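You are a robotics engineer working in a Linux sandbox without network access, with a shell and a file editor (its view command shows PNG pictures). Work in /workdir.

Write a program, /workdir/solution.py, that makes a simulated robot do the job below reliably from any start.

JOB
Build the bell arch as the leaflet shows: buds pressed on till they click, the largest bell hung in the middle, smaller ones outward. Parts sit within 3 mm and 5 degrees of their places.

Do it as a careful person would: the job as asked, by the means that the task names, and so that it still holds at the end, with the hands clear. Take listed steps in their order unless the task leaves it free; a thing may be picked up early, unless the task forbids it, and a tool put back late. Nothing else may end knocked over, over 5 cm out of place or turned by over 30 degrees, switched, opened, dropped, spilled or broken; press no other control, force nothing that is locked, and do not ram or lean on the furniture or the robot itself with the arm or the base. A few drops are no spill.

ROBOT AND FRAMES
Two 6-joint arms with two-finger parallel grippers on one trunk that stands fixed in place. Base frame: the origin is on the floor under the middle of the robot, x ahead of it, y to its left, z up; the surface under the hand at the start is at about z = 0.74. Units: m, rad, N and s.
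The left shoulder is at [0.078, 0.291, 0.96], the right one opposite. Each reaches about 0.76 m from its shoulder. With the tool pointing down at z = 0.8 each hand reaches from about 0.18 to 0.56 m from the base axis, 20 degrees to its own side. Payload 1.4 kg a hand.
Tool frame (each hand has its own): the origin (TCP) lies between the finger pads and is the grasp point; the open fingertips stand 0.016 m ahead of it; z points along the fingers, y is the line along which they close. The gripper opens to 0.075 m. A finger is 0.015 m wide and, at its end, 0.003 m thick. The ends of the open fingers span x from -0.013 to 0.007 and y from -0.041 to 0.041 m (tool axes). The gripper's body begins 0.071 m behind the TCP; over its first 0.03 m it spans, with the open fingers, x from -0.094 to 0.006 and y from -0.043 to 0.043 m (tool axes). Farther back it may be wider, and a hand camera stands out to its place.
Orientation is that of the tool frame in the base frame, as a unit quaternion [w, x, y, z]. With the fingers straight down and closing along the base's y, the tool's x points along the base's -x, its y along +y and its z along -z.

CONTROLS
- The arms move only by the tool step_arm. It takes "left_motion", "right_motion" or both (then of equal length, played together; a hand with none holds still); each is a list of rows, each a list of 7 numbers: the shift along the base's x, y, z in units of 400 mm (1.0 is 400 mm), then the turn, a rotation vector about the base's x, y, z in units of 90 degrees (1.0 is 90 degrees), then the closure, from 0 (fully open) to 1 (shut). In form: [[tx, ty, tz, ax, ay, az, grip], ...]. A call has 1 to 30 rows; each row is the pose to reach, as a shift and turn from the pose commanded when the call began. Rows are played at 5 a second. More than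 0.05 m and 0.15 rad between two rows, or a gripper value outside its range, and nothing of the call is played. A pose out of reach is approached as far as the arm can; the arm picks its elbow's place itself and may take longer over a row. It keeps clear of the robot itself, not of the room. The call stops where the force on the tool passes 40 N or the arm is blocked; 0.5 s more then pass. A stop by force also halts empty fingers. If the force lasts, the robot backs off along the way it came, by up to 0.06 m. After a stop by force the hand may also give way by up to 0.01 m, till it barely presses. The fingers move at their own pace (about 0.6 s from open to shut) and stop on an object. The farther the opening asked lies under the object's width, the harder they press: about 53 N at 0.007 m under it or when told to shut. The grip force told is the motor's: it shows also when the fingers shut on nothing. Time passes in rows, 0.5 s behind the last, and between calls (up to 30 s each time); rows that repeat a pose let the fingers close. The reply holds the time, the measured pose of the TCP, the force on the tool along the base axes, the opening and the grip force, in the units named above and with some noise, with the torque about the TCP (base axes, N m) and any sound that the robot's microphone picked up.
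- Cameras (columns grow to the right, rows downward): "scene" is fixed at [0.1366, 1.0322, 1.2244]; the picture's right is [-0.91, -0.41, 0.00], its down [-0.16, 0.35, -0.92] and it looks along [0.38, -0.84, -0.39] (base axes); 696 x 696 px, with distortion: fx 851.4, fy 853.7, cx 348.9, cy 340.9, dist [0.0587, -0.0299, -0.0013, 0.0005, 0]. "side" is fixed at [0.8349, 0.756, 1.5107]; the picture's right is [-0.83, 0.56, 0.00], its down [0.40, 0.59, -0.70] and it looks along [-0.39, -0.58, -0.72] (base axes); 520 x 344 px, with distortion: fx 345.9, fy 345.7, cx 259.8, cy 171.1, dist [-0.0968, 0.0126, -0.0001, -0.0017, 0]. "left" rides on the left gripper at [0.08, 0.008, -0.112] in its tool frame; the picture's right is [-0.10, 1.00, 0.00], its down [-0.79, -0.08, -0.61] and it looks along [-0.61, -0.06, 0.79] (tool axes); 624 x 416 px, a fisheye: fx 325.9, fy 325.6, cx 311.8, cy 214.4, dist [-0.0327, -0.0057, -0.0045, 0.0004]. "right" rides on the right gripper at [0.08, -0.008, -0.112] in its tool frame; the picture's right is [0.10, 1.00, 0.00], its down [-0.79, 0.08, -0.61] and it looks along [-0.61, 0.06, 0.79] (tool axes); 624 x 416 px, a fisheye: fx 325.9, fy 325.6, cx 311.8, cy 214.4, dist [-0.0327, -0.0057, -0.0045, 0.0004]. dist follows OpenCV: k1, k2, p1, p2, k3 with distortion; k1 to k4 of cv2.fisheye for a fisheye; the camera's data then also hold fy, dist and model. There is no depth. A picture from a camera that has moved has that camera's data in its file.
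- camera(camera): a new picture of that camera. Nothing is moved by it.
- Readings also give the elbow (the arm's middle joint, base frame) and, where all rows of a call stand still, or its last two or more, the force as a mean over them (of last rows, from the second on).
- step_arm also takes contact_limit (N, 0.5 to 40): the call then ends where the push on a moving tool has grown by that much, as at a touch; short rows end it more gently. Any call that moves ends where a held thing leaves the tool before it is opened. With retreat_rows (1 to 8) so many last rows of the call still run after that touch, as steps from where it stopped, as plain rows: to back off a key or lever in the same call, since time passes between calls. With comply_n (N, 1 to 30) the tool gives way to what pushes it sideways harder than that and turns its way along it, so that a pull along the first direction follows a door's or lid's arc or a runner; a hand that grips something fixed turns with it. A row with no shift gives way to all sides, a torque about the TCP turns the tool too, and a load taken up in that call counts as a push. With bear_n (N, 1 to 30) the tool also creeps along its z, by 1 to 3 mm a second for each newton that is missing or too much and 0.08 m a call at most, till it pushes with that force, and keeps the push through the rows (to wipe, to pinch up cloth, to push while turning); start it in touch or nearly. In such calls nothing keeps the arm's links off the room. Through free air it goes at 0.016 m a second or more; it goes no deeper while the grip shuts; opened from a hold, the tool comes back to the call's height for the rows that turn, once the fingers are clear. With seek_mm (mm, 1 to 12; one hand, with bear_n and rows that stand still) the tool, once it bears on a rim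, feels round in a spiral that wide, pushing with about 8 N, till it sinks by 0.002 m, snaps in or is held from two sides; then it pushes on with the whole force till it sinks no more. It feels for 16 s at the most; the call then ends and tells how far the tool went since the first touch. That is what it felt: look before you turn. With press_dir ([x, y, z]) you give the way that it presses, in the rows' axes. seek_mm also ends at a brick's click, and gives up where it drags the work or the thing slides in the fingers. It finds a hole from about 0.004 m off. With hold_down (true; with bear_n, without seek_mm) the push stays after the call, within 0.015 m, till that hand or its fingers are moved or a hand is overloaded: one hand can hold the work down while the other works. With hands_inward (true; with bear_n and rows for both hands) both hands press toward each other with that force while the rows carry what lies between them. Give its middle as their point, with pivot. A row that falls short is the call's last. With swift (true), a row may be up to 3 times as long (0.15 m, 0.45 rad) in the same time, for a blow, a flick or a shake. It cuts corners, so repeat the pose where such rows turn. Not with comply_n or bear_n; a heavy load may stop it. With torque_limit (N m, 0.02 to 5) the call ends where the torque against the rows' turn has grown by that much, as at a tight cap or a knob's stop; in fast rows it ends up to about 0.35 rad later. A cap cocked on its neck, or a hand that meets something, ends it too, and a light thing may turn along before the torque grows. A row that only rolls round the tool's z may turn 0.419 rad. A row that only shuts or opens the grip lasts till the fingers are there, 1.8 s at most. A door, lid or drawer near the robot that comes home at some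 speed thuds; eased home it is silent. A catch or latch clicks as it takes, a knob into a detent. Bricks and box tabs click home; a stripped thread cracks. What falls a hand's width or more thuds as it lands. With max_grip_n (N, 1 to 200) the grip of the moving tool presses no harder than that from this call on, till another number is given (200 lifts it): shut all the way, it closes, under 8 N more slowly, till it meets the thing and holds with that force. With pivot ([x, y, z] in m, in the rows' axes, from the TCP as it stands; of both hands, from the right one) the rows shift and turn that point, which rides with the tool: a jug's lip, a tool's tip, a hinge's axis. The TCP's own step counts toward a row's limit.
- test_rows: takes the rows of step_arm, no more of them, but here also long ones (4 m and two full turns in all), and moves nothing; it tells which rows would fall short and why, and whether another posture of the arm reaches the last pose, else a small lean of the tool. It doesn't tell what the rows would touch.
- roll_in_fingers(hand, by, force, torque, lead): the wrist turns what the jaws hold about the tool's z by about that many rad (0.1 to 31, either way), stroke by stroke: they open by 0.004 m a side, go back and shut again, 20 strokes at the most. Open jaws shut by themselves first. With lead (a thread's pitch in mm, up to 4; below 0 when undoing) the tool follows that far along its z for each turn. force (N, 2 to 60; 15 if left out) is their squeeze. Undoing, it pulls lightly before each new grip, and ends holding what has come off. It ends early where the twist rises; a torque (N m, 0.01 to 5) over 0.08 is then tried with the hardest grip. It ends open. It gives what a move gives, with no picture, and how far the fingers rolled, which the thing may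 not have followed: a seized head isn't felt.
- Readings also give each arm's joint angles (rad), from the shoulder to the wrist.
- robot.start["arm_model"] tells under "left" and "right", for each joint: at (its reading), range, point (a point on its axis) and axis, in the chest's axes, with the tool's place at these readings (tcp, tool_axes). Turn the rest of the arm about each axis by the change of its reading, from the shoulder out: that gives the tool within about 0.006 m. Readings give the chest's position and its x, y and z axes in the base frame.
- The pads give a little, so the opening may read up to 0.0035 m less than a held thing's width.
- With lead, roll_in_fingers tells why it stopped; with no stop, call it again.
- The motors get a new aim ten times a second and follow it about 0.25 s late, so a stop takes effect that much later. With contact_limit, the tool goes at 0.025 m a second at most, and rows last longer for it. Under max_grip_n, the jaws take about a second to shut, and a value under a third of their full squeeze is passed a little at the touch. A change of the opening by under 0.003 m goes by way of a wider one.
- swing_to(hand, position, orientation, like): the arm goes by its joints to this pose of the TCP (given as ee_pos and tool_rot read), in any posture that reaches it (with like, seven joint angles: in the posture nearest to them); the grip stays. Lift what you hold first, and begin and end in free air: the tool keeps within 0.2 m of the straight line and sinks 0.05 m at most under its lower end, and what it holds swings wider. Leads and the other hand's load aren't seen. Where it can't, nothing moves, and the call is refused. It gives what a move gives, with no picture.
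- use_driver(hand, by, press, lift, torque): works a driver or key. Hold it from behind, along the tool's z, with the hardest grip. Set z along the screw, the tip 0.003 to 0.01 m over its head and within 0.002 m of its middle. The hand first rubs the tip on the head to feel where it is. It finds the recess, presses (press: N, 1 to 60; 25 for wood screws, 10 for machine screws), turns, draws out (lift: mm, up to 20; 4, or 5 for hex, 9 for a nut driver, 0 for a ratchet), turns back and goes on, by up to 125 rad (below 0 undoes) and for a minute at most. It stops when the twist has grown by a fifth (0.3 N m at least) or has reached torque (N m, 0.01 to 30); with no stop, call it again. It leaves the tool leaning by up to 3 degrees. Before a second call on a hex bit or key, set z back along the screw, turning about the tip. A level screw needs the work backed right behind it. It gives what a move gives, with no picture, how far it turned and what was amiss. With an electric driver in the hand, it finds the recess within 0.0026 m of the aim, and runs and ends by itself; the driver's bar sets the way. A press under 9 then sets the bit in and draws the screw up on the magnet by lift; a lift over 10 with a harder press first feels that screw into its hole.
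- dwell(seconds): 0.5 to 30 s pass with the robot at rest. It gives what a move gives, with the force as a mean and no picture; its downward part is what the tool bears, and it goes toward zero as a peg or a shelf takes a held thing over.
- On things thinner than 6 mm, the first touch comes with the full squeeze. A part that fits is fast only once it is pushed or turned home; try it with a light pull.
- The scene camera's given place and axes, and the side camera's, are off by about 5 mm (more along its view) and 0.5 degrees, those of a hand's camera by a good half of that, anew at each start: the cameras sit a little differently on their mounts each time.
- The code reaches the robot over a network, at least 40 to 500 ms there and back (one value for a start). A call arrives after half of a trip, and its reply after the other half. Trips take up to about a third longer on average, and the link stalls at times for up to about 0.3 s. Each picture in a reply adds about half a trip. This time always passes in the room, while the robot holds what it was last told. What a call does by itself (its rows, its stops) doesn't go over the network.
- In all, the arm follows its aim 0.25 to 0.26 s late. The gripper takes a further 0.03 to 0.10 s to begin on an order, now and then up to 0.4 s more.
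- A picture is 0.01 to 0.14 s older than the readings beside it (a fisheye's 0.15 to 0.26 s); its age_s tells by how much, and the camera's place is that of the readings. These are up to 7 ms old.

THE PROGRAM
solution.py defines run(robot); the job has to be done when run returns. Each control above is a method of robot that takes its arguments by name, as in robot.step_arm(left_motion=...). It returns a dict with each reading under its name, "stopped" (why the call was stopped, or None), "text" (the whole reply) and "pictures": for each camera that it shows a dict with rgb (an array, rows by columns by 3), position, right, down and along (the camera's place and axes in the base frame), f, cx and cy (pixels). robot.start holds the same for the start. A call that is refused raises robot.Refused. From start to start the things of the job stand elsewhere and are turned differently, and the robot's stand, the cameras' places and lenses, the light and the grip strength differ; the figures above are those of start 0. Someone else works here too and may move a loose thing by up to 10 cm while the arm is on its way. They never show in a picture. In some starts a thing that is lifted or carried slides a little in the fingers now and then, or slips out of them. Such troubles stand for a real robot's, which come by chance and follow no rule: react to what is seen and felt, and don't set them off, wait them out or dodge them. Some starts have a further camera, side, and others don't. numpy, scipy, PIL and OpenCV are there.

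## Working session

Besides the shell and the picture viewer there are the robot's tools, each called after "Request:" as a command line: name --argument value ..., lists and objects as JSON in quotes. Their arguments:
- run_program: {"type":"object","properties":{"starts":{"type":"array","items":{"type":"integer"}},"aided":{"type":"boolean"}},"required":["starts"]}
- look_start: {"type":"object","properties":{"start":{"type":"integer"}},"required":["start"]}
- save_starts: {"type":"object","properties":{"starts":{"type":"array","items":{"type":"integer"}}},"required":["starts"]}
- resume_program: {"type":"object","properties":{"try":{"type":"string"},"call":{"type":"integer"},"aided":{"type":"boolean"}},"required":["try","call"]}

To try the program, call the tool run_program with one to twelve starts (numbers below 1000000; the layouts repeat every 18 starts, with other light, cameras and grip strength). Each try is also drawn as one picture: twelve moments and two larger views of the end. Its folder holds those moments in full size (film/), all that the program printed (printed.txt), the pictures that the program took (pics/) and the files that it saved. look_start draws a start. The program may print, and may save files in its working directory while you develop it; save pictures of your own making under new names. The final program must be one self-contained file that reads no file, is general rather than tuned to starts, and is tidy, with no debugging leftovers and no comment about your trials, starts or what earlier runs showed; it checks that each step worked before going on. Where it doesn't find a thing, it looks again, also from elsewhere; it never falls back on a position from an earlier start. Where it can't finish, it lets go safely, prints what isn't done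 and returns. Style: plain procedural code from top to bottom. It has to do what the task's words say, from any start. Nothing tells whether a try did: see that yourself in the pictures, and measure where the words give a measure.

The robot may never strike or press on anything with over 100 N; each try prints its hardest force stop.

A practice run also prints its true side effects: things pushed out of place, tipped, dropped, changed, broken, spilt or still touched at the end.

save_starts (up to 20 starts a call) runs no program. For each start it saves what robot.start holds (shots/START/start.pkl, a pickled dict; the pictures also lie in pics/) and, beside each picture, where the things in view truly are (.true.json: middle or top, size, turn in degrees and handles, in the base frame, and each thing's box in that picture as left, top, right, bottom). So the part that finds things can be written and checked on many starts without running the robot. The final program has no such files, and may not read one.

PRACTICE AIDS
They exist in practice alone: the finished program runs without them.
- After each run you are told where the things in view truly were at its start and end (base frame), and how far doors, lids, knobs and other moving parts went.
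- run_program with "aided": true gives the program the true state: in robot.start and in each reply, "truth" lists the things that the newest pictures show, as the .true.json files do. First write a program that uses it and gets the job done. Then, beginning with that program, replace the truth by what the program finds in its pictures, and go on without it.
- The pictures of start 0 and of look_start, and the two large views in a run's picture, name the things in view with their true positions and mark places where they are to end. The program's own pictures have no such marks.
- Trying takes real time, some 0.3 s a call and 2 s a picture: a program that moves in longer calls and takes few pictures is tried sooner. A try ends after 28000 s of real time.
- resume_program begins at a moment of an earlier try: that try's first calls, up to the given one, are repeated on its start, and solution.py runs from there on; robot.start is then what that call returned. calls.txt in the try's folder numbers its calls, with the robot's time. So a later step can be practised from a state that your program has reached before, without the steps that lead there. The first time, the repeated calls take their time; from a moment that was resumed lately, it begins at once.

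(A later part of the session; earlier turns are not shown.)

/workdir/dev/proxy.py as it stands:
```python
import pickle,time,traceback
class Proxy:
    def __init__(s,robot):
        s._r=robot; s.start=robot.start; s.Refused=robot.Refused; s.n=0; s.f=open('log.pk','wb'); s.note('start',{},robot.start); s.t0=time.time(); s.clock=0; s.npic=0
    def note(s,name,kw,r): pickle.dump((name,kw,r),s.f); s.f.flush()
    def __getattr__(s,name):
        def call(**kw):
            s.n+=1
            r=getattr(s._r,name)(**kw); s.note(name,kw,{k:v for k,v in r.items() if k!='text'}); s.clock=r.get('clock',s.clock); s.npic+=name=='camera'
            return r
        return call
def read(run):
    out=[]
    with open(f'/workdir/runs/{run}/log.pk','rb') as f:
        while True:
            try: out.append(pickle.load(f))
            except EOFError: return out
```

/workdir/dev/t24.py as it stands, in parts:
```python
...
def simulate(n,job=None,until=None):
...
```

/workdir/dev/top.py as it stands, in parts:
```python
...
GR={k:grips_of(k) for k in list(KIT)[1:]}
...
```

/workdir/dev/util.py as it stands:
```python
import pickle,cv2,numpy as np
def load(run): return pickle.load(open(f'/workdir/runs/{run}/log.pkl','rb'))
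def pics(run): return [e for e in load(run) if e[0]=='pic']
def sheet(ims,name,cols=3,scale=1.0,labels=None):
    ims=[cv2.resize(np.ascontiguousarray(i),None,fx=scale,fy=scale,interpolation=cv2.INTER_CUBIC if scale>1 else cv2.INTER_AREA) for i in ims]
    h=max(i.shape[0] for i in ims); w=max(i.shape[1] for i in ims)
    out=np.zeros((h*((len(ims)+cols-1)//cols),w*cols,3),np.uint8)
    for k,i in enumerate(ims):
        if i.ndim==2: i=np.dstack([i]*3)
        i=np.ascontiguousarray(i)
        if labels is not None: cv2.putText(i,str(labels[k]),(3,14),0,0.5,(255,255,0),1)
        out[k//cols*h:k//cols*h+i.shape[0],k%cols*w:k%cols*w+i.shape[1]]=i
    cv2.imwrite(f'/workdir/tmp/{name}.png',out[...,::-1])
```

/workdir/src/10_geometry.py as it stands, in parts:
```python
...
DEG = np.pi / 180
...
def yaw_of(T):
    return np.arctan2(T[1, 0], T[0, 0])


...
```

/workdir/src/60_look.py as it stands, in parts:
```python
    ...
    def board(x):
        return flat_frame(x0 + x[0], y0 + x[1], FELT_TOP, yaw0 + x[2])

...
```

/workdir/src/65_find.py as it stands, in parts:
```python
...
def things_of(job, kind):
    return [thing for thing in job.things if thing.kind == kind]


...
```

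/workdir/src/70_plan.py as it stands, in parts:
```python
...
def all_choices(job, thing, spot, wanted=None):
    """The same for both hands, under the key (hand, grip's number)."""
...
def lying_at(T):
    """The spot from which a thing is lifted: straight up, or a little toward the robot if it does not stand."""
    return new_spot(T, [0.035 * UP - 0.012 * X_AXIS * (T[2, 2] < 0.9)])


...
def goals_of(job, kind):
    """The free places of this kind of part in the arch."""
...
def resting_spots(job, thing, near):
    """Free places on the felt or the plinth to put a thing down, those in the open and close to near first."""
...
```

```bash
cd /workdir && cat src/40_fit.py && cat dev/t24.py dev/exp_run.py dev/cfg.py dev/top.py
```

```text
# ---------------------------------------------------------------- pictures and fitting shapes to them

def project(lens, points):
    """Pixels of points given in a camera's own frame."""
    x, y, z = np.moveaxis(points, -1, 0)
    k = lens["dist"]
    if lens["model"] == "fisheye":
        radius = np.hypot(x, y) + 1e-12
        angle = np.minimum(np.arctan2(radius, z), 1.4)
        scale = angle * np.polyval([k[3], k[2], k[1], k[0], 1], angle ** 2) / radius
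        u, v = scale * x, scale * y
    else:
        z = np.maximum(z, np.hypot(x, y) + 1e-9)
        x, y = x / z, y / z
        square = x * x + y * y
        scale = np.polyval([k[4], k[1], k[0], 1], square)
        u = x * scale + 2 * k[2] * x * y + k[3] * (square + 2 * x * x)
        v = y * scale + k[2] * (square + 2 * y * y) + 2 * k[3] * x * y
    return np.stack([lens["f"] * u + lens["cx"], lens["fy"] * v + lens["cy"]], -1)


def pixel_ray(lens, pixel):
    """The direction, in a fisheye camera's frame, that a pixel looks along."""
    K = np.array([[lens["f"], 0, lens["cx"]], [0, lens["fy"], lens["cy"]], [0, 0, 1]])
    return unit(np.r_[cv2.fisheye.undistortPoints(np.array([[pixel]], float), K, np.array(lens["dist"][:4], float)).ravel(), 1])


def camera_pose(picture):
    u, _, v = np.linalg.svd(np.array([picture["right"], picture["down"], picture["along"]]).T)
    return frame(u @ v, picture["position"])


def sigmoid(x):
    return 0.5 + 0.5 * np.tanh(x / 2)


def make_view(picture, cast=(1.0, 1.0, 1.0)):
    """A picture with maps of how much each pixel looks like brass, felt and wood."""
    rgb = picture["rgb"].astype(np.float32) / np.float32(cast)
    logs = np.log(cv2.GaussianBlur(rgb, (0, 0), 0.9) + 4)
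    red, yellow = logs[..., 0] - logs[..., 1], logs[..., 1] - logs[..., 2]
    brass = sigmoid((yellow - 1.1 * red - 0.16) / 0.05) * sigmoid((yellow - 0.2) / 0.05)
    felt = sigmoid((-0.02 - red - yellow) / 0.04)
    wood = sigmoid((red - 0.07) / 0.03) * (1 - brass)
    rosewood = wood * sigmoid((0.8 * red - yellow) / 0.04)
    rows, columns = np.indices(red.shape)
    usable = np.zeros(red.shape, bool)
    usable[3:-3, 3:-3] = True
    if picture["model"] == "fisheye":
        usable &= (np.hypot(columns - picture["cx"], rows - picture["cy"]) < 0.97 * picture["f"]) & (rows < picture["cy"] + 0.28 * picture["f"])
    return {"lens": {key: picture[key] for key in ("f", "fy", "cx", "cy", "dist", "model")}, "T": camera_pose(picture),
            "rgb": cv2.GaussianBlur(rgb, (0, 0), 0.5), "stuff": np.dstack([wood, brass, felt]), "rosewood": rosewood, "usable": usable}


def pick(image, pixels):
    u, v = np.moveaxis(np.round(pixels).astype(int), -1, 0)
    return image[np.clip(v, 0, image.shape[0] - 1), np.clip(u, 0, image.shape[1] - 1)]


def in_picture(view, pixels):
    return pick(view["usable"], pixels)


def pixels_of(view, points):
    return project(view["lens"], apply(inverse(view["T"]), points))


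def sample(image, pixels):
    pixels = pixels.astype(np.float32)
    return cv2.remap(image, pixels[..., 0], pixels[..., 1], cv2.INTER_LINEAR, borderMode=cv2.BORDER_REPLICATE)


def outline(shape, eye):
    """Edge points of a shape as seen from eye, their outward normals and what lies inside them."""
    edges = shape["edges"]
    ray = edges[:, :3] - eye
    front_a, front_b = (ray * edges[:, 6:9]).sum(1) < 0, (ray * edges[:, 9:12]).sum(1) < 0
    stuff = np.where(front_a != front_b, edges[:, 15], np.where(front_a, edges[:, 16], -1))
    edges, ray = edges[stuff >= 0], ray[stuff >= 0]
    normal = unit(np.cross(edges[:, 3:6], ray))
    parts = [(edges[:, :3], normal * np.sign((normal * edges[:, 12:15]).sum(1, keepdims=True) + 1e-12), stuff[stuff >= 0])]
    radius, height, out, up, stuff = shape["cones"].T
    cosine = (out * radius + up * (height - eye[2])) / (out * np.hypot(eye[0], eye[1]) + 1e-12)
    seen = np.abs(cosine) < 1
    wires = shape["wires"]
    across = np.cross(wires[:, 3:6], unit(wires[:, :3] - eye))
    broad = np.linalg.norm(across, axis=1) > 0.35
    for side in (-1, 1):
        angle = np.arctan2(eye[1], eye[0]) + side * np.arccos(cosine[seen])
        way = np.c_[np.cos(angle), np.sin(angle)]
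        parts.append((np.c_[way * radius[seen, None], height[seen]], np.c_[way * out[seen, None], up[seen]], stuff[seen]))
        normal = side * unit(across[broad])
        parts.append((wires[broad, :3] + normal * wires[broad, 6:], normal, np.full(len(normal), BRASS)))
    points, normals, stuff = (np.concatenate(column) for column in zip(*parts))
    return points, normals, stuff.astype(int)


def hidden(points, shape, T, level):
    """Which points (camera frame) lie behind a shape at T: behind its core for level 2, or near it for level 1."""
    back = inverse(T)
    start = apply(back, points)
    length = np.linalg.norm(points, axis=1)
    way = (back[:3, 3] - start) / length[:, None] + 1e-9
    a, b = (shape["low"] - start) / way, (shape["high"] - start) / way
    enter, leave = np.maximum(np.minimum(a, b).max(1), 0.003 if level == 1 else 0.0015), np.minimum(np.maximum(a, b).min(1), length)
    result = leave > enter
    if result.any():
        steps = enter[result, None] + (leave - enter)[result, None] * np.linspace(0, 1, 40) ** 1.3
        cells = np.round((start[result, None] + steps[..., None] * way[result, None] - shape["low"]) / shape["cell"]).astype(int)
        result[result] = shape["grid"][tuple(np.moveaxis(np.clip(cells, 0, np.array(shape["grid"].shape) - 1), -1, 0))].max(1) >= level
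    return result


def visible_outline(view, shape, T, screens, spacing=3.0):
    """Evenly spaced outline points of a shape at T (camera frame) that the picture shows."""
    points, normals, stuff = outline(shape, inverse(T)[:3, 3])
    points, normals = apply(T, points), normals @ T[:3, :3].T
    pixels = project(view["lens"], points)
    keep = np.flatnonzero(in_picture(view, pixels) & (points[:, 2] > 0.02))
    if "grid" in shape:
        keep = keep[~hidden(points[keep], shape, T, 2)]
    cell = np.c_[pixels[keep] // spacing, normals[keep, :2] > 0] @ [1, 1e3, 1e6, 2e6]
    keep = keep[np.sort(np.unique(cell, return_index=True)[1])]
    for other, place in screens:
        keep = keep[~hidden(points[keep], other, place, 1)]
    return points[keep], normals[keep], stuff[keep], pixels[keep]


def measure(view, shape, T, screens, reach, spacing=3.0):
    """Search the picture across each outline point, up to reach pixels, for edges of the right kind."""
    points, normals, stuff, pixels = visible_outline(view, shape, T, screens, spacing)
    if len(points) < 4:
        return None
    way = unit(project(view["lens"], points + 1e-5 * np.cross(normals, unit(points))) - pixels)
    across = way[:, ::-1] * [1, -1]
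    gain = ((project(view["lens"], points + 1e-5 * normals) - pixels) * across).sum(1, keepdims=True) / 1e-5
    across, gain = across * np.sign(gain), np.abs(gain)
    steps = np.arange(-int(reach) - 3, int(reach) + 4)
    line = pixels[:, None] + steps[:, None] * across[:, None]
    rgb = sum(sample(view["rgb"], line + shift * way[:, None]) for shift in (-1.2, 0, 1.2)) / 3
    change = rgb[:, 3:-1] - rgb[:, 1:-3]
    mean = cv2.blur(rgb, (7, 1))[:, 2:-2] + 10
    level = np.linalg.norm(mean, axis=-1)
    light = (change * mean).sum(-1) / level ** 2
    hue = np.linalg.norm(change - light[..., None] * mean, axis=-1) / level
    contrast = np.hypot(light, 2.5 * hue)
    kinds = sample(view["stuff"], line)
    inside, outside = np.maximum(kinds[:, :-4], kinds[:, 1:-3]), kinds[:, 4:]
    gates = [inside[..., WOOD] * (1 - 0.3 * outside[..., WOOD]), inside[..., BRASS] * (1 - 0.8 * outside[..., BRASS]),
             inside[..., FELT] * (1 - outside[..., FELT]), light > 0,
             (1 - kinds[:, :-4, BRASS]) * np.where(light > 0, 1, 0.5), 0.6 * inside[..., WOOD] * outside[..., WOOD],
             (1 - inside[..., WOOD]) * outside[..., WOOD] * (light < 0)]
    gate = np.stack(gates)[stuff, np.arange(len(stuff))]
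    before, here, after = ((contrast * level)[:, k:k + len(steps) - 6] for k in range(3))
    strength = (here >= before) * (here > after) * (contrast ** 2 / (contrast ** 2 + 0.12 ** 2) * (0.1 + 0.9 * gate))[:, 1:-1]
    strength *= in_picture(view, line[:, 3:-3])
    offset = steps[3:-3] + 0.5 * (before - after) / np.minimum(before - 2 * here + after, -1e-6)
    best = np.argsort(-strength, axis=1)[:, :5]
    return {"offset": np.take_along_axis(offset, best, 1), "strength": np.take_along_axis(strength, best, 1), "stuff": stuff,
            "slope": gain * np.c_[normals, np.cross(points, normals)], "pixels": pixels, "across": across, "points": points}


def support(found, shift, width):
    """How well the edges that were found agree with the outline shifted by so many pixels."""
    return found["strength"] * np.exp(-0.5 * np.minimum(((found["offset"] - shift[..., None]) / width) ** 2, 60))


def fit(targets, place, spread, start=None, reaches=(10, 4, 2), guesses=0, spacing=3.0):
    """Find the numbers x for which the shapes, at place(x) in their cameras' frames, lie on the pictures' edges.

    targets lists (view, shape, screens), and spread says how far from zero each number is expected to lie.
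    Returns x, the share of the outline that was matched, the number of outline points and x's uncertainty.
    """
    spread = np.asarray(spread, float)
    x = np.zeros(len(spread)) if start is None else np.array(start, float)
    result = {"x": x, "match": 0.0, "count": 0, "doubt": spread}
    for stage, reach in enumerate(reaches):
        poses = np.array(place(x))
        moves = np.array([place(x + step) for step in np.diag(spread * 1e-3)]) @ inverse(poses)
        twists = np.concatenate([moves[..., :3, 3], moves[..., [2, 0, 1], [1, 2, 0]]], -1) * 1e3
        seen = [(k, measure(view, shape, poses[k], screens, reach, spacing)) for k, (view, shape, screens) in enumerate(targets)]
        seen = [(k, m) for k, m in seen if m is not None]
        if not seen:
            return dict(result, match=0.0, count=0)
        slope = np.vstack([m["slope"] @ twists[:, k].T for k, m in seen])
        found = {key: np.concatenate([m[key] for _, m in seen]) for key in ("offset", "strength", "stuff")}
        here, step, width = x / spread, np.zeros(len(x)), max(reach / 2.5, 0.8)
        if guesses and stage == 0:
            trials = np.random.default_rng(0).normal(size=(guesses, len(x)))
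            trials *= np.minimum(1, 0.6 * reach / np.sqrt(((trials @ slope.T) ** 2).mean(1) + 1e-9))[:, None]
            trials[0] = 0
            width = max(reach / 5, 1.0)
            merit = np.log(0.1 + support(found, trials @ slope.T, width).sum(-1)).sum(1) - 0.5 * ((here + trials) ** 2).sum(1)
            step = trials[np.argmax(merit)]
        for width in np.geomspace(width, max(reach / 6, 0.7), 8):
            weights = support(found, slope @ step, width)
            total = weights.sum(1)
            trust = total / (total + 0.15) / (0.5 + 0.5 * width ** 2)
            aim = (weights * found["offset"]).sum(1) / (total + 1e-30)
            stiffness = slope.T @ (trust[:, None] * slope) + np.eye(len(x))
            step = np.linalg.solve(stiffness, slope.T @ (trust * aim) - here)
        x = x + step * spread
        matched = support(found, slope @ step, 1.0).max(1)[found["stuff"] != CREASE]
        result = {"x": x, "match": float(matched.mean()) if len(matched) else 0.0, "count": len(matched),
                  "doubt": spread * np.sqrt(np.diag(np.linalg.inv(stiffness)))}
    return result


def nudged(T, x, pivot=(0.0, 0.0, 0.0)):
    """T shifted by x[:3] and turned by x[3:6] about its own point pivot, along the axes that T is given in."""
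    R, centre = rotation(x[3:6]), apply(T, pivot)
    return frame(R @ T[:3, :3], centre + x[:3] + R @ (T[:3, 3] - centre))
from top import *
def label(m):
    g=m.grip; return f"{m.thing.kind[:2]}{'' if m.spot.goal else '~' if m.spot.T[2,2]>.9 else '_'}{m.hand[0].upper()}{g.name[0]}{g.tilt}"+(f'p{m.pitch:.0f}' if m.pitch else '')+(f'({m.weakest:.1f})' if m.weakest<.6 else '')
def simulate(n,job=None,until=None):
    job=job or load_world(n); out=[]; t0=time.time()
    for kind in STEPS:
        if kind==until: return job
        for it in range(12):
            if all(t.placed for t in things_of(job,kind)): break
            m=plan_move(job,kind)
            if m is None:
                t=[t for t in things_of(job,kind) if not t.placed][0]; g=goals_of(job,kind)[0]
                out.append(f'{kind}:FAIL(take{len(all_choices(job,t,lying_at(t.T)))},leave{len(all_choices(job,t,g))})'); t.T,t.placed,t.slot=g.T,True,g.slot; continue
            out.append(label(m)); m.thing.T=m.spot.T; m.thing.moves+=1
            if m.spot.goal: m.thing.placed,m.thing.slot=True,m.spot.slot
    print(n,f'{time.time()-t0:.0f}s',*out,flush=True)
if __name__=='__main__':
    for n in [int(a) for a in sys.argv[1:]]: simulate(n)


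# dev harness: logs, state dumps, resume
import sys,copy,pickle,os,time,traceback; sys.path.insert(0,'/workdir/dev')
from proxy import Proxy
np.set_printoptions(precision=1,suppress=True,linewidth=200)
CFG=dict(resume=None,stop=None); exec(open('/workdir/dev/cfg.py').read(),CFG)
_do_move,_prepare,_take_view,_run=do_move,prepare,take_view,run
def _state(job): return copy.deepcopy({k:v for k,v in vars(job).items() if k not in('robot','shapes','grips')})
def do_move(job,move):
    pickle.dump(_state(job),open(f'state{job.robot.n}.pkl','wb')); g=move.grip
    print(f"#{job.robot.n} t{job.robot.clock:.0f} r{time.time()-job.robot.t0:.0f} {move.thing.kind} {'goal %d'%move.spot.slot if move.spot.goal else 'rest'} {move.hand} {g.name} {g.tilt} p{move.pitch} m{move.mark:.1f} from",(middle_of(move.thing)*1000).round(),flush=True)
    if CFG['stop']==move.thing.kind: raise RuntimeError('stop')
    return _do_move(job,move)
def take_view(job,arm):
    job.robot.note('view',{'hand':arm.hand,'by':[f.name for f in traceback.extract_stack()[-4:-1]],'n':job.robot.n+1},_state(job))
    return _take_view(job,arm)
def prepare(robot):
    if not CFG['resume']:
        job=_prepare(robot); print('found',[(t.kind[:3],round(t.match*100)) for t in job.things],'missing',missing(job)); return job
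    run_,n=CFG['resume']; robot.n=n
    return SimpleNamespace(robot=robot,shapes=make_shapes(),grips={k:grips_of(k) for k in STEPS},**pickle.load(open(f'/workdir/runs/{run_}/state{n}.pkl','rb')))
def run(robot):
    robot=Proxy(robot)
    try: _run(robot)
    except Exception: print(traceback.format_exc()[-600:])
    print('end',robot.n,robot.clock,round(time.time()-robot.t0))
resume=None
from rv import *
GR={k:grips_of(k) for k in list(KIT)[1:]}
def load_world(n):
    job=SimpleNamespace(shapes=SH,grips=GR,refused=[],reserved=[]); job.arms,job.board,job.things=pickle.load(open(f'../tmp/world{n}.pkl','rb'))
    for t in job.things: vars(t).update({k:v for k,v in vars(new_thing(t.kind,t.T)).items() if k not in vars(t)})
    return job
def top(job,label='',extra=(),K=520):
    im=np.full((int(.75*K),int(1.35*K),3),(190,150,110),np.uint8)
    def px(p): p=np.atleast_2d(p); return np.c_[(.85-p[:,1])*K,(.87-p[:,0])*K].astype(np.int32)
    def poly(T,x,y,c,fill=True):
        P=px(apply(T,[(a*x,b*y,0) for a,b in((1,1),(1,-1),(-1,-1),(-1,1))])); cv2.fillPoly(im,[P],c) if fill else cv2.polylines(im,[P],True,c)
    poly(job.board,.16,.43,(90,110,170)); poly(frame(),.162,.48,(60,60,60))
    for s in(1,-1):
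        poly(job.board@frame(p=(.1,s*.26,0)),.02,.02,(160,110,60)); poly(job.board@frame(p=(-.0655,s*.1,0)),.015,.005,(160,110,60))
        for r in(.535,.655): cv2.circle(im,tuple(px(np.array([.06,s*.3,0]))[0].tolist()),int(r*K),(220,220,220))
    for t in job.things:
        c={'plinth':(90,30,20),'lintel':(130,40,30),'post':(20,20,20),'leaflet':(255,255,255),'bud':(255,120,0)}.get(t.kind,(255,230,0))
        if t.kind=='plinth':
            poly(t.T,.05,.195,c); [cv2.circle(im,tuple(px(apply(t.T,(.018,s*.165,0)))[0].tolist()),4,(0,0,0),-1) for s in(1,-1)]; continue
        for p in px(apply(t.T,SH[t.kind]['spots'][::2])): cv2.circle(im,tuple(p.tolist()),0,c)
    for T,x,y in extra: poly(T,x,y,(0,255,0),False)
    cv2.putText(im,str(label),(4,16),0,.6,(0,0,0),2); return im
if __name__=='__main__': sheet([top(load_world(int(a)),a) for a in sys.argv[1:]],'a',2,1)
```

```bash
cd /workdir && cat src/65_find.py; cat dev/rv.py
```

```text
# ---------------------------------------------------------------- finding the things

KIT = {"plinth": 1, "lintel": 1, "post": 2, "bud": 2, "large": 1, "medium": 2, "small": 2, "tiny": 2}
MIDDLE = {"plinth": 20, "lintel": 15, "post": 80, "bud": 15, "large": 18, "medium": 15, "small": 13, "tiny": 11, "leaflet": 0}


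def new_thing(kind, T):
    return SimpleNamespace(kind=kind, T=T, placed=False, match=0.0, moves=0)


def things_of(job, kind):
    return [thing for thing in job.things if thing.kind == kind]


def others(job, *some):
    return [thing for thing in job.things if not any(thing is one for one in some)]


def middle_of(thing):
    return apply(thing.T, MIDDLE[thing.kind] * MM * UP)


def on_board(job, points, margin=0.0):
    return np.all(np.abs(apply(inverse(job.board), points)[..., :2]) < np.array(FELT_HALF) * MM + 0.005 + margin, -1)


def ground_height(job, points):
    height = np.where(on_board(job, points), FELT_TOP, TABLE_TOP)
    for plinth in things_of(job, "plinth"):
        over = np.all(np.abs(apply(inverse(plinth.T), points)[..., :2]) < np.array(PLINTH_TOP) * MM / 2, -1)
        height = np.where(over, plinth.T[2, 3] + 0.035, height)
    return height


def screens(job, view, thing):
    """The fingers, the robot's stand and the other things, in the camera's frame."""
    back = inverse(view["T"])
    return view["fingers"] + [(job.shapes["stand"], back)] + [(job.shapes[other.kind], back @ other.T) for other in others(job, thing)]


def best_views(views, point, count):
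    """Near views from differing directions that have this point in their clear part."""
    showing, chosen = [view for view in views if pick(view["clear"], pixels_of(view, point))], []

    def cost(view):
        ray = view["T"][:3, 3] - point
        likeness = max([unit(ray) @ unit(other["T"][:3, 3] - point) for other in chosen] + [0.8])
        return np.linalg.norm(ray) + likeness

    while showing and len(chosen) < count:
        chosen.append(showing.pop(int(np.argmin([cost(view) for view in showing]))))
    return chosen


def match_shape(job, thing, T, views, spread, reaches=(8, 4, 2), guesses=0, spacing=3.0):
    """Fit a thing's pose to some views, starting from T. Each view's aim may be a little off."""
    pivot = MIDDLE[thing.kind] * MM * UP
    backs = [inverse(view["T"]) for view in views]
    wobble = [0.003] * 2 * len(views) if len(views) > 1 else []

    def place(x):
        moved, aims = nudged(T, x, pivot), np.r_[x[6:], 0, 0].reshape(-1, 2)
        return [frame(turn(0, a) @ turn(1, b)) @ back @ moved for back, (a, b) in zip(backs, aims)]

    targets = [(view, job.shapes[thing.kind], screens(job, view, thing)) for view in views]
    found = fit(targets, place, np.r_[spread, wobble], reaches=reaches, guesses=guesses, spacing=spacing)
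    return dict(found, T=nudged(T, found["x"], pivot), kind=thing.kind)


def best_match(tries):
    return max(tries, key=lambda found: found["match"], default=None)


def find_leaflet(job, views):
    points = ground_points(TABLE_TOP + 0.01)
    paper, _ = votes(views, points, lambda view: (1 - view["stuff"][..., WOOD]) * (view["rgb"][..., 2] > 0.6 * np.percentile(view["rgb"][..., 2], 97)))
    paper *= ~on_board(job, points, 0.01) & (points[..., 0] > job.board[0, 3]) & on_board(job, points, 0.25)
    front = (paper > 0.3) * (np.cumsum(paper > 0.3, 0) * GROUND_CELL < 0.05)
    leaflet, tries = new_thing("leaflet", None), []
    for _, x, y, yaw in best_rectangles(front, np.array([0.025, LEAFLET[0] * MM / 2]), np.arange(-30, 31, 5) * DEG, 0.05)[:4]:
        T = flat_frame(x, y, TABLE_TOP, yaw) @ frame(p=(-0.025, 0, 0))
        facing = [view for view in views if view["T"][0, 3] < T[0, 3]]
        tries.append(match_shape(job, leaflet, T, facing, [0.03, 0.04, 1e-4, 1e-4, 1e-4, 0.1], (40, 20, 8, 4), 300, 8.0))
    leaflet.T = max(tries, key=lambda found: found["match"] * found["count"])["T"]
    job.things.append(leaflet)


def find_long_thing(job, views, kind):
    """The plinth or the lintel, from a bar of rosewood in the ground map."""
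    half, height, stances = {"plinth": ((0.056, 0.2), 0.778, [frame()]),
                             "lintel": ((0.016, 0.19), 0.778, [frame(p=(0, 0, 0.006)), frame(turn(1, np.pi / 2), (-0.011, 0, 0.011))])}[kind]
    points = ground_points(height)
    wood, _ = votes(views, points, lambda view: view["rosewood"])
    for other in job.things:
        if other.kind in ("plinth", "leaflet"):
            local, shape = apply(inverse(other.T), points)[..., :2], job.shapes[other.kind]
            wood[np.all((local > shape["low"][:2]) & (local < shape["high"][:2]), -1)] = 0
    thing, tries = new_thing(kind, None), []
    for _, x, y, yaw in best_rectangles(wood, np.array(half), np.arange(0, 180, 3) * DEG, 0.015)[:2]:
        near = sorted(views, key=lambda view: np.linalg.norm(view["T"][:2, 3] - (x - 0.1, y)))[:7]
        for T in (flat_frame(x, y, FELT_TOP, yaw + flip) @ stance for flip in (0, np.pi) for stance in stances):
            spread = [0.008, 0.01, 0.004] + list(0.04 * np.abs(T[:3, 0]) + 0.04 * np.abs(T[:3, 1]) + 0.03 * UP)
            tries.append(match_shape(job, thing, T, near, spread, (14, 8, 4, 2), 200, 5.0))
    for shift in 0.007 * circle(1, 4)[0]:
        T = best_match(tries)["T"] @ frame(p=shift)
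        tries.append(match_shape(job, thing, T, near, [0.003] * 3 + [0.01] * 3, (4, 3, 2), 0, 5.0))
    if best_match(tries)["match"] > 0.4:
        add_thing(job, best_match(tries))


def without_known_wood(job, view):
    """The view with the wooden things that are known already taken out of its clear part."""
    wood = np.zeros(view["clear"].shape, np.uint8)
    for thing in things_of(job, "plinth") + things_of(job, "lintel") + things_of(job, "post"):
        skin = job.shapes[thing.kind]["skin"]
        for piece in (skin[np.abs(skin[:, 1] - y) < 0.06] for y in np.unique(np.round(skin[:, 1], 1))):
            cv2.fillConvexPoly(wood, cv2.convexHull(pixels_of(view, apply(thing.T, piece)).astype(np.int32)), 1)
    return dict(view, clear=view["clear"] & ((wood == 0) | (view["stuff"][..., BRASS] > 0.5)))


def find_standing_posts(job, views):
    """Posts on their pegs, from slim columns of rosewood."""
    points = np.array([ground_points(height) for height in (0.795, 0.82, 0.845)])
    wood = votes([without_known_wood(job, view) for view in views], points, lambda view: view["rosewood"])[0]
    column = np.sort([cv2.GaussianBlur(layer, (0, 0), 1.5) - 0.8 * cv2.blur(layer, (15, 15)) for layer in wood], 0)[:2].mean(0)
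    column *= on_board(job, points[0], 0.3)
    for _ in range(8):
        spot = points[0][np.unravel_index(np.argmax(column), column.shape)]
        column[np.linalg.norm(points[0] - spot, axis=-1) < 0.025] = 0
        T = flat_frame(*spot[:2], ground_height(job, spot), 0.0)
        near = best_views(views, apply(T, 0.08 * UP), 4)
        if near and "post" in missing(job):
            found = match_shape(job, new_thing("post", None), T, near, resting_spread(T, 0.008), (12, 6, 3, 2), 100)
            if found["match"] > 0.45 and found["count"] > 60:
                add_thing(job, found)


def stances_of(kind):
    """Ways in which a small thing may stand, lie or lean, with a cost for the rarer ones."""
    lying = 105 if kind in BELLS else 90
    step = 5 if kind == "post" else 15
    tilts = [(0, 0.0)] + [(tilt, 0.25) for tilt in (35, 50, 65, 78, 130)] + [(lying, 0.0)]
    turns = [(turn(2, yaw) @ turn(1, tilt * DEG), cost) for tilt, cost in tilts for yaw in np.arange(0, 360 if tilt else 1, step) * DEG]
    return np.array([R for R, _ in turns]), np.array([cost for _, cost in turns])


def rough_poses(job, views, kind, eye, ray):
    """The poses with their brass on this ray whose volume the views fill best with the right colour."""
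    shape, (R, cost) = job.shapes[kind], stances_of(kind)
    brass = (np.mean(POST_BAND) if kind == "post" else MIDDLE[kind] + 2) * MM * UP
    above = ((brass - shape["skin"]) @ R[:, 2].T).max(0)
    poses, costs = [], []
    for ground in (TABLE_TOP, FELT_TOP, FELT_TOP + 0.035):
        spot = eye + ray * ((ground + above - eye[2]) / ray[2])[:, None]
        spot += (0.011 if kind == "post" else 0.0) * unit(ray * [1, 1, 0]) * np.abs(R[:, 2, 2:])
        beside = spot[:, None] + 0.012 * circle(1, 4)[0]
        keep = np.any(np.abs(ground_height(job, beside) - ground) < 0.01, 1)
        poses.append(frame(R, spot - R @ brass)[keep])
        costs.append(cost[keep])
    poses, costs = np.concatenate(poses), np.concatenate(costs)
    if not len(poses):
        return []
    points = shape["core"] @ poses[:, :3, :3].transpose(0, 2, 1) + poses[:, None, :3, 3]
    if kind == "post":
        flanks = points + 0.022 * unit(np.cross(poses[:, None, :3, 2], ray)) * np.sign(shape["core"][:, :1])
        score = (votes(views, points, lambda view: view["rosewood"])[0] - votes(views, flanks, lambda view: view["rosewood"])[0]).mean(1)
    else:
        filled, weight = votes(views, points, lambda view: view["stuff"][..., BRASS])
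        score = ((2 * filled - 1) * np.minimum(weight / 0.2, 1)).mean(1)
    score, standing = score - 0.3 * costs, poses[:, 2, 2] > 0.99
    best = [np.flatnonzero(group)[np.argmax(score[group])] for group in (standing, ~standing & (costs == 0), costs > 0) if group.any()]
    return [(score[k] * shape["area"], kind, poses[k]) for k in best if score[k] > 0.05]


def resting_spread(T, shift, yaw=0.2):
    """How far a resting thing's pose may be off: one that stands can hardly tilt."""
    tilt = 0.008 if T[2, 2] > 0.99 else 0.12
    return [shift, shift, 0.002, tilt, tilt, yaw]


def settled_match(job, thing, T, views, shift, reaches, guesses):
    """Fit a thing that rests on something. Poses in which it could not rest by itself count for less."""
    found = match_shape(job, thing, T, views, resting_spread(T, shift), reaches, guesses)
    T = found["T"]
    if 0.95 < T[2, 2] < 0.995:
        upright = nudged(T, np.r_[0, 0, 0, np.cross(T[:3, 2], UP)], MIDDLE[thing.kind] * MM * UP)
        return best_match([dict(found, match=found["match"] - 0.05), match_shape(job, thing, upright, views, resting_spread(upright, shift), reaches)])
    return dict(found, match=found["match"] - 0.04 * (not (T[2, 2] > 0.99 or -0.35 < T[2, 2] < 0.1)))


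def turn_ring(job, thing, found, views):
    """Try a bell's ring in all directions and keep the best."""
    turned = [found["T"] @ frame(turn(2, yaw)) for yaw in np.arange(0, 180, 30) * DEG]
    return best_match([settled_match(job, thing, T, views, 0.002, (4, 2, 2), 0) for T in turned])


def identify(job, views, view, pixel, kinds):
    """The small thing that best explains a patch of brass at this pixel, or None."""
    eye, ray = view["T"][:3, 3], view["T"][:3, :3] @ pixel_ray(view["lens"], pixel)
    spot = eye + ray * (FELT_TOP + 0.01 - eye[2]) / ray[2]
    near = [view] + [other for other in best_views(views, spot, 4) if other is not view][:3]
    rough = sorted((guess for kind in kinds for guess in rough_poses(job, near, kind, eye, ray)), key=lambda guess: -guess[0])
    rough = [guess for guess in rough if guess[1] != "post"][:7] + [guess for guess in rough if guess[1] == "post"]
    tries = [settled_match(job, new_thing(kind, None), T, near, 0.005, (10, 5, 3, 2), 100) for _, kind, T in rough]
    tries = sorted((found for found in tries if found["count"] > 25), key=lambda found: -found["match"])[:2]
    tries = [turn_ring(job, new_thing(found["kind"], None), found, near) if found["kind"] in BELLS and found["match"] > 0.3 else found
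             for found in tries]
    return best_match(tries)


def brass_patches(job, view):
    """Middles and sizes (square mm) of the patches of brass that may lie on the table."""
    count, _, stats, middles = cv2.connectedComponentsWithStats(((view["stuff"][..., BRASS] > 0.5) & view["clear"]).astype(np.uint8))
    for pixel, area in zip(middles[1:], stats[1:, cv2.CC_STAT_AREA]):
        ray = view["T"][:3, :3] @ pixel_ray(view["lens"], pixel)
        distance = (FELT_TOP + 0.01 - view["T"][2, 3]) / min(ray[2], -1e-3)
        size = area * (distance / view["lens"]["f"] / MM) ** 2
        spot = view["T"][:3, 3] + distance * ray
        if area > 12 and 50 < size < 4000 and distance < 0.75 and on_board(job, spot, 0.3):
            yield distance, pixel, spot


def explained(job, view, spot):
    """Whether a known thing lies on the way from the camera to this spot."""
    point = apply(inverse(view["T"]), spot)[None]
    return any(hidden(point * (1.0 if thing.kind == "leaflet" else 1.12), job.shapes[thing.kind], inverse(view["T"]) @ thing.T, 1)[0]
               for thing in job.things if thing.kind != "plinth")


def missing(job):
    return [kind for kind, count in KIT.items() if len(things_of(job, kind)) < count]


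def add_thing(job, found):
    thing = new_thing(found["kind"], found["T"])
    thing.match = found["match"]
    apart = all(np.linalg.norm(middle_of(other) - middle_of(thing)) > 0.02 for other in job.things)
    x, y, z = apply(inverse(things_of(job, "leaflet")[0].T), middle_of(thing)) / MM
    printed = abs(y) < LEAFLET[0] / 2 and x > z * LEAFLET[1] / LEAFLET[2] - 6
    if apart and not printed and thing.kind in missing(job):
        job.things.append(thing)


def find_things(job, views):
    """Add to the known things those of the missing ones that these views show."""
    for kind in ("plinth", "lintel"):
        if kind in missing(job):
            find_long_thing(job, views, kind)
    if "post" in missing(job):
        find_standing_posts(job, views)
    views = [without_known_wood(job, view) for view in views]
    patches = sorted(((*patch, view) for view in views for patch in brass_patches(job, view)), key=lambda patch: patch[0])
    doubtful = []
    for _, pixel, spot, view in patches:
        if set(missing(job)) - {"plinth", "lintel"} and not explained(job, view, spot):
            found = identify(job, views, view, pixel, list(KIT)[2:])
            if found and found["match"] > 0.5:
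                add_thing(job, found)
            elif found and found["match"] > (0.3 if found["kind"] == "post" else 0.38):
                doubtful.append(found)
    for found in sorted(doubtful, key=lambda found: -found["match"]):
        add_thing(job, found)
from lib import *
import copy
_f='/workdir/tmp/shapes.pkl'
if not os.path.exists(_f) or os.path.getmtime(_f)<max(os.path.getmtime(f'/workdir/src/{k}.py') for k in('15_sizes','20_shapes')): pickle.dump(make_shapes(),open(_f,'wb'))
SH=pickle.load(open(_f,'rb'))
class Run:
    def __init__(s,name):
        s.L=read(name); s.calls={}; s.views={}; n=0; last=None
        for e in s.L[1:]:
            if e[0]=='view':
                n=e[1]['n']-1; s.views[n+1]=dict(e[1],state=e[2])
                if last: s.views[last]['after']=e[2]
                last=n+1
            else: n+=1; s.calls[n]=e
    def job(s,n,after=False):
        v=s.views[n]; job=SimpleNamespace(shapes=SH,**copy.deepcopy(v['state'])); arm=job.arms[v['hand']]
        view=hand_view(job,arm,s.calls[n][2]['pictures'][v['hand']])
        if after and 'after' in v:
            job=SimpleNamespace(shapes=SH,**copy.deepcopy(v['after'])); a=job.arms[v['hand']]; a.read,a.side=arm.read,arm.side; arm=a
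        if arm.held is not None: arm.held.T=pose(arm)@arm.grasp
        return job,arm,view
    def truth(s,n): return s.calls[n][2].get('truth',[])
    def ls(s,a=0,b=9999): print(*[f"{n}:{v['hand'][0]}:{v['by'][-1]}" for n,v in s.views.items() if a<=n<=b])
    def pic(s,n,K=1,centre=None,size=None,after=True,plain=False):
        job,arm,view=s.job(n,after)
        im=draw(view,[] if plain else [(SH[t.kind],inverse(view['T'])@t.T,screens(job,view,t)) for t in job.things]+[(sh,T,[]) for sh,T in view['fingers']],K,flip=False)
        if size:
            c=np.array(centre if centre is not None else (312,250),float)
            if len(c)==3: c=pixels_of(view,c)
            c=(c*K).astype(int); im=np.pad(im,((size,size),(size,size),(0,0)))[c[1]+size//2:c[1]+size//2+size,c[0]+size//2:c[0]+size//2+size]
        im=np.ascontiguousarray(im[::-1,::-1]); cv2.putText(im,str(n),(3,14),0,.5,(255,255,255),1); return im
    def moves(s,a,b):
        for n in range(a,b+1):
            name,kw,r=s.calls[n]
            if name!='step_arm': print(n,name); continue
            h='left' if 'left_motion' in kw else 'right'; m=np.array(kw[h+'_motion'])
            print(n,h[0],len(m),(m[-1,:3]*400).round(1),(m[-1,3:6]*90).round(1),'->',(np.array(r[h+'_ee_pos'])*1000).round(1),'F',r[h+'_ft_force'],'w',round(r[h+'_gripper_width']*1000,1),r['stopped'] or '',{k:v for k,v in r.items() if not k.startswith(('left','right','chest')) and k not in('stopped','clock','truth','pictures','taken') or ' hand ' in k} or '',{k:v for k,v in kw.items() if 'motion' not in k} or '')
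def history(R,names,a=0,b=9999):
    seen={}
    for n in sorted(R.views):
        for t in R.truth(n):
            if any(k in t['name'] for k in names) and a<=n<=b:
                key=(t['name'],tuple(t['centre']),t.get('tilt'))
                if key not in seen: seen[key]=n; print(n,t['name'][-8:],[round(v*1000) for v in t['centre']],t['yaw'],t.get('tilt'),end=' | ')
    print()
```

View /workdir/start0/pics/000_scene.png

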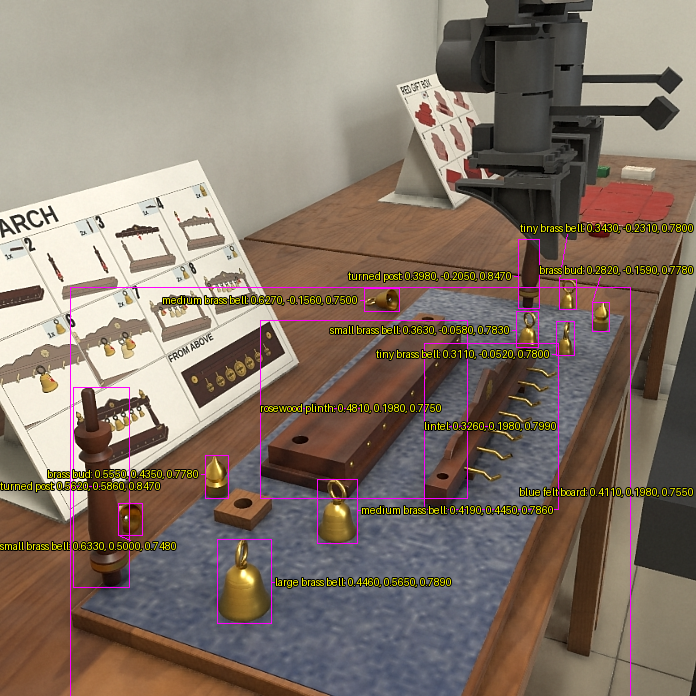

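```bash
cd /workdir/dev && python top.py 3 8 17 1 5 12 && cat ../tmp/layouts.txt | head -40 | cut -c1-260
```

```text
[(696, 696, 3), (696, 696, 3), (696, 696, 3), (696, 696, 3), (696, 696, 3), (696, 696, 3), (696, 696, 3), (696, 696, 3), (696, 696, 3), (696, 696, 3), (696, 696, 3), (696, 696, 3), (696, 696, 3), (696, 696, 3), (696, 696, 3), (696, 696, 3), (696, 696, 3), (696
--- 0 [0.1366, 1.0322, 1.2244] ['000_scene.png', '000_left.png', '000_right.png', '000_side.png']
   blue felt board    [0.411, 0.198, 0.755] [0.86, 0.32, 0.031] -90.0 0
   brass bud          [0.282, -0.159, 0.778] [0.022, 0.022, 0.041] -107.0 0
   brass bud          [0.555, 0.435, 0.778] [0.022, 0.022, 0.041] 67.0 0
   large brass bell   [0.446, 0.565, 0.789] [0.043, 0.043, 0.061] -78.0 0
   lintel             [0.326, 0.198, 0.799] [0.37, 0.061, 0.064] -90.0 0
   medium brass bell  [0.419, 0.445, 0.786] [0.036, 0.036, 0.055] -21.0 0
   medium brass bell  [0.627, -0.156, 0.75] [0.036, 0.036, 0.055] 82.0 106
   rosewood plinth    [0.481, 0.198, 0.775] [0.39, 0.1, 0.035] -90.0 0
   small brass bell   [0.363, -0.058, 0.783] [0.03, 0.03, 0.05] 144.0 0
   small brass bell   [0.633, 0.5, 0.748] [0.03, 0.03, 0.05] -94.0 104
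   tiny brass bell    [0.311, -0.052, 0.78] [0.024, 0.024, 0.045] -90.0 0
   tiny brass bell    [0.343, -0.231, 0.78] [0.024, 0.024, 0.045] 163.0 0
   turned post        [0.398, -0.205, 0.847] [0.03, 0.029, 0.179] -97.0 0
   turned post        [0.562, 0.586, 0.847] [0.03, 0.029, 0.179] -155.0 0
--- 1 [0.1723, -0.7521, 1.2075] ['000_scene.png', '000_left.png', '000_right.png', '000_side.png']
   blue felt board    [0.376, 0.076, 0.755] [0.86, 0.32, 0.031] -87.0 0
   brass bud          [0.234, 0.307, 0.778]  89.0 0
   brass bud          [0.282, -0.324, 0.778]  61.0 0
   large brass bell   [0.577, 0.35, 0.752]  75.0 107
   lintel             [0.292, 0.039, 0.79] [0.37, 0.061, 0.064] 93.0 0
   medium brass bell  [0.264, 0.414, 0.786]  -101.0 0
   medium brass bell  [0.417, -0.296, 0.786]  168.0 0
   rosewood plinth    [0.446, 0.08, 0.775] [0.39, 0.1, 0.035] -87.0 0
   small brass bell   [0.346, 0.446, 0.783]  -150.0 0
   small brass bell   [0.592, -0.063, 0.748]  -98.0 106
   tiny brass bell    [0.301, -0.189, 0.78]  151.0 0
   tiny brass bell    [0.362, -0.299, 0.78]  160.0 0
   turned post        [0.428, 0.489, 0.847] [0.03, 0.029, 0.179] -4.0 0
   turned post        [0.525, -0.202, 0.847] [0.03, 0.029, 0.179] 152.0 0
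--- 2 [-0.186, 1.045, 1.1662] ['000_scene.png', '000_left.png', '000_right.png', '000_side.png']
   blue felt board    [0.374, 0.21, 0.755] [0.86, 0.32, 0.031] -90.0 0
   brass bud          [0.426, 0.548, 0.778]  46.0 0
   brass bud          [0.568, -0.093, 0.75]  76.0 95
   large brass bell   [0.457, 0.701, 0.752]  -4.0 107
   lintel             [0.29, 0.209, 0.799] [0.37, 0.061, 0.064] -90.0 0
   medium brass bell  [0.347, 0.562, 0.786]  -80.0 0
   medium brass bell  [0.492, -0.192, 0.786]  3.0 0
   rosewood plinth    [0.459, 0.2, 0.775] [0.39, 0.1, 0.035] 101.0 0
```

View /workdir/tmp/a.png

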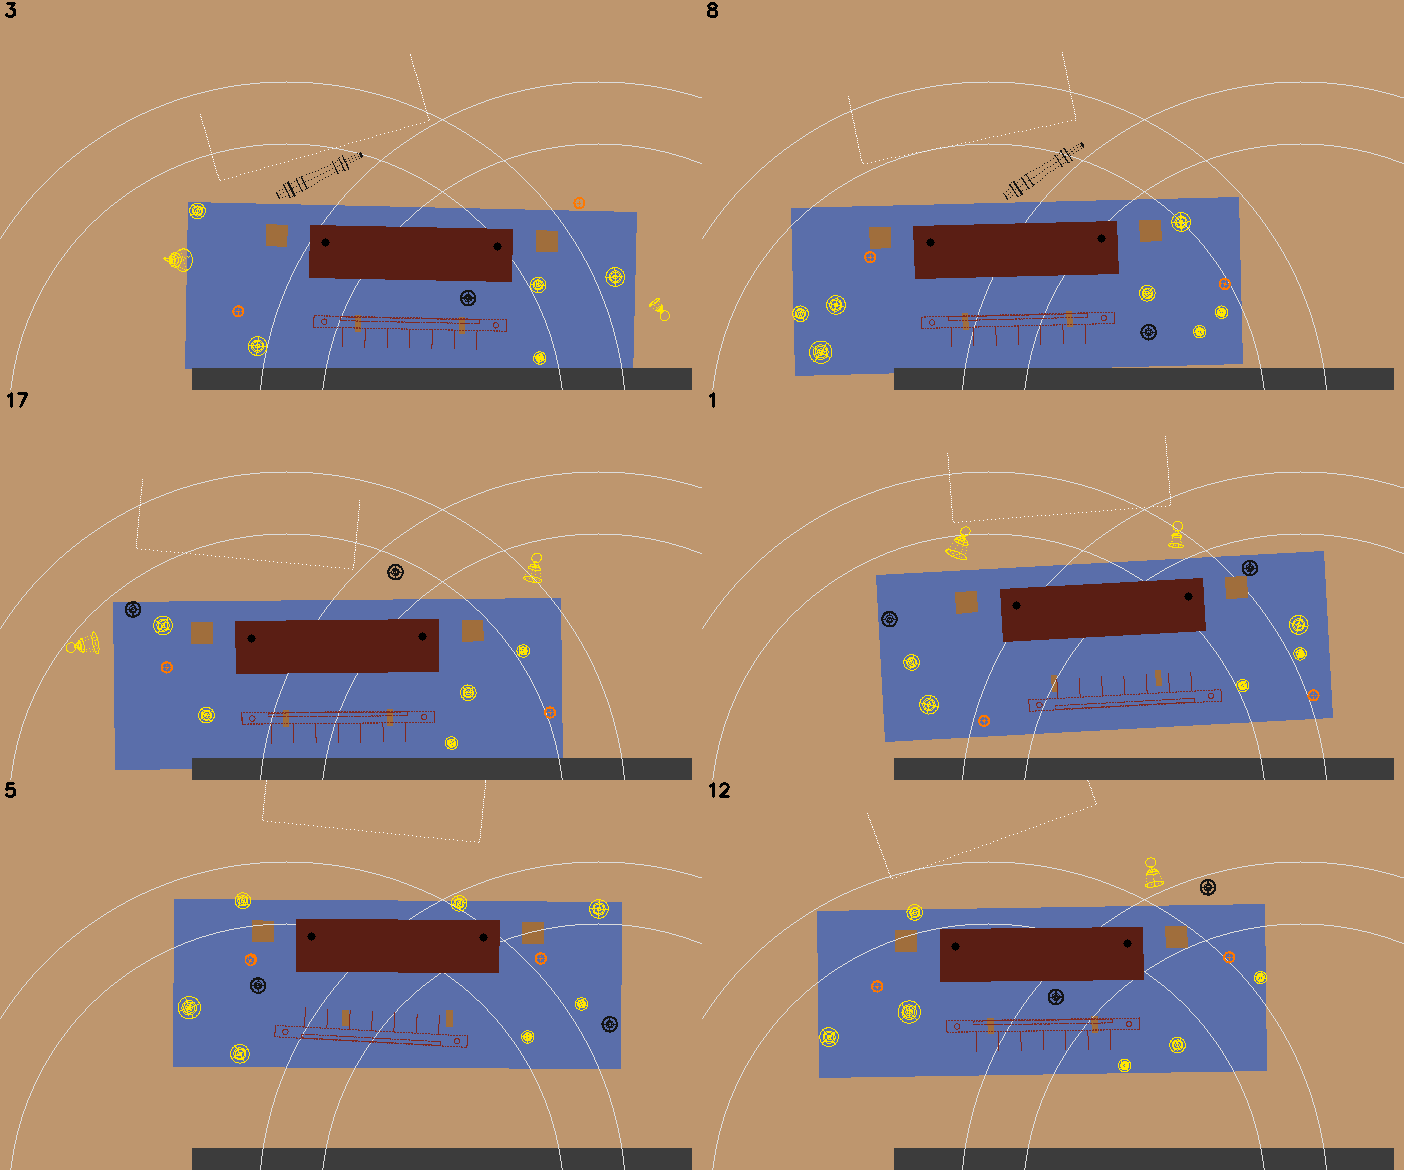

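```bash
cd /workdir/dev && cat lib.py | head -40 && cat > t50.py <<'EOF'
from t24 import *
np.set_printoptions(precision=3,suppress=True,linewidth=200)
for n in [int(a) for a in sys.argv[1:]]:
    job=simulate(n,until='lintel'); t=things_of(job,'lintel')[0]; g=goals_of(job,'lintel')[0]
    def show(c): return ' '.join(f"{k[0][0]}{GR['lintel'][k[1]].name[0]}{GR['lintel'][k[1]].tilt}/{k[1]}:{v[0]:.2f}" for k,v in sorted(c.items()))
    take=all_choices(job,t,lying_at(t.T)); leave=all_choices(job,t,g)
    print(n,'plinth',things_of(job,'plinth')[0].T[:3,3],'lintel',t.T[:3,3],'board',job.board[:3,3]); print(' take',show(take)); print(' leave',show(leave))
    c=0
    for s in resting_spots(job,t,g.T[:3,3]):
        a=all_choices(job,t,s,take); b=all_choices(job,t,lying_at(s.T),leave); c+=1
        if b or s.T[2,3]>.78: print('  ',s.T[:3,3],round(yaw_of(s.T)/DEG),'| put',show(a),'| retake',show(b))
    print(c)
EOF
python t50.py 3 8 17 | cut -c1-330
```

```text
import glob,os,sys,time,pickle
os.environ.setdefault('OMP_NUM_THREADS','1')
sys.path.insert(0,'/workdir/dev')
for _f in sorted(glob.glob('/workdir/src/*.py')): exec(compile(open(_f).read(),_f,'exec'))
from util import sheet
from proxy import read
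np.set_printoptions(precision=2,suppress=True,linewidth=170)
COL=[(0,255,0),(0,255,255),(255,255,0),(255,0,255),(255,128,0),(120,120,255),(255,0,0)]
def draw(view,items,K=2,crop=None,flip=True):
    im=cv2.resize((255*(view['rgb'].clip(0,255)/255.)**0.75).astype(np.uint8),None,fx=K,fy=K,interpolation=cv2.INTER_CUBIC); allp=[]
    for shape,T,screens in items:
        P,N,st,px=visible_outline(view,shape,T,screens); allp.append(px)
        for u,s in zip(px,st): cv2.circle(im,tuple(int(v) for v in (u+0.5)*K),0 if K<3 else 1,COL[s],-1)
    if crop:
        p=allp[0]; c=((p.min(0)+p.max(0))/2*K).astype(int) if len(p) else np.array([300,200])*K
        im=np.pad(im,((crop,crop),(crop,crop),(0,0)))[c[1]+crop//2:c[1]+crop//2+crop,c[0]+crop//2:c[0]+crop//2+crop]
    return im[::-1,::-1] if flip and view['lens']['model']=='fisheye' else im
def kind_of(name): return [k for k in ('large','medium','small','tiny','bud','post','lintel','plinth','board','leaflet') if k in name][0]
3 plinth [0.382 0.059 0.759] lintel [0.248 0.061 0.77 ] board [0.312 0.06  0.758]
 take lc-15/4:1.26 lc0/5:1.34 lc15/6:1.24 lc30/7:1.13 rc0/1:1.36 rc15/2:1.26 rc30/3:1.17
 leave lh28/9:0.97 lh35/10:1.38 lh42/11:1.30 lh50/12:1.21 lh28/18:0.98 lh35/19:1.39 lh42/20:1.31 lh50/21:1.22 rh28/9:0.95 rh35/10:1.36 rh42/11:1.27 rh50/12:1.18 rh28/18:0.81 rh35/19:1.35 rh42/20:1.27 rh50/21:1.17
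   [0.358 0.06  0.795] -1 | put lc0/5:1.31 lc15/6:1.21 lc30/7:0.79 rc15/2:1.24 rc30/3:0.88 | retake 
   [0.358 0.06  0.795] 179 | put  | retake 
8
8 plinth [0.39  0.246 0.758] lintel [0.254 0.242 0.768] board [0.32  0.245 0.758]
 take lc-15/0:1.15 lc0/1:1.23 lc15/2:0.77 lc-15/4:1.21 lc0/5:1.29 lc15/6:1.17 lc30/7:1.04 rc30/3:1.19
 leave lh28/9:1.03 lh35/10:1.45 lh42/11:1.37 lh50/12:1.29 lh28/18:1.05 lh35/19:1.47 lh42/20:1.40 lh50/21:1.32
   [0.366 0.245 0.794] 1 | put lc-15/0:1.15 lc0/1:1.24 lc15/2:1.05 lc-15/4:1.19 lc0/5:1.27 lc15/6:1.16 lc30/7:0.70 | retake 
   [0.366 0.245 0.794] -179 | put lc-15/0:1.19 lc0/1:1.28 lc15/2:1.16 lc-15/4:1.15 lc0/5:1.24 lc15/6:1.03 | retake 
12
17 plinth [0.376 0.201 0.758] lintel [0.24  0.2   0.768] board [0.305 0.2   0.758]
 take lc-15/0:1.13 lc0/1:0.99 lc-15/4:1.23 lc0/5:1.31 lc15/6:1.19 lc30/7:1.06 rc15/2:1.28 rc30/3:1.19
 leave lh28/9:1.01 lh35/10:1.42 lh42/11:1.34 lh50/12:1.25 lh28/18:1.03 lh35/19:1.45 lh42/20:1.37 lh50/21:1.28 rh50/12:0.95
   [0.352 0.201 0.794] 1 | put lc-15/0:1.14 lc0/1:1.22 lc-15/4:1.09 lc0/5:1.29 lc15/6:1.17 lc30/7:0.68 rc30/3:0.84 | retake 
   [0.352 0.201 0.794] -179 | put lc-15/0:0.67 lc0/1:1.29 lc-15/4:1.14 lc0/5:1.22 lc15/6:0.71 | retake 
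13
```

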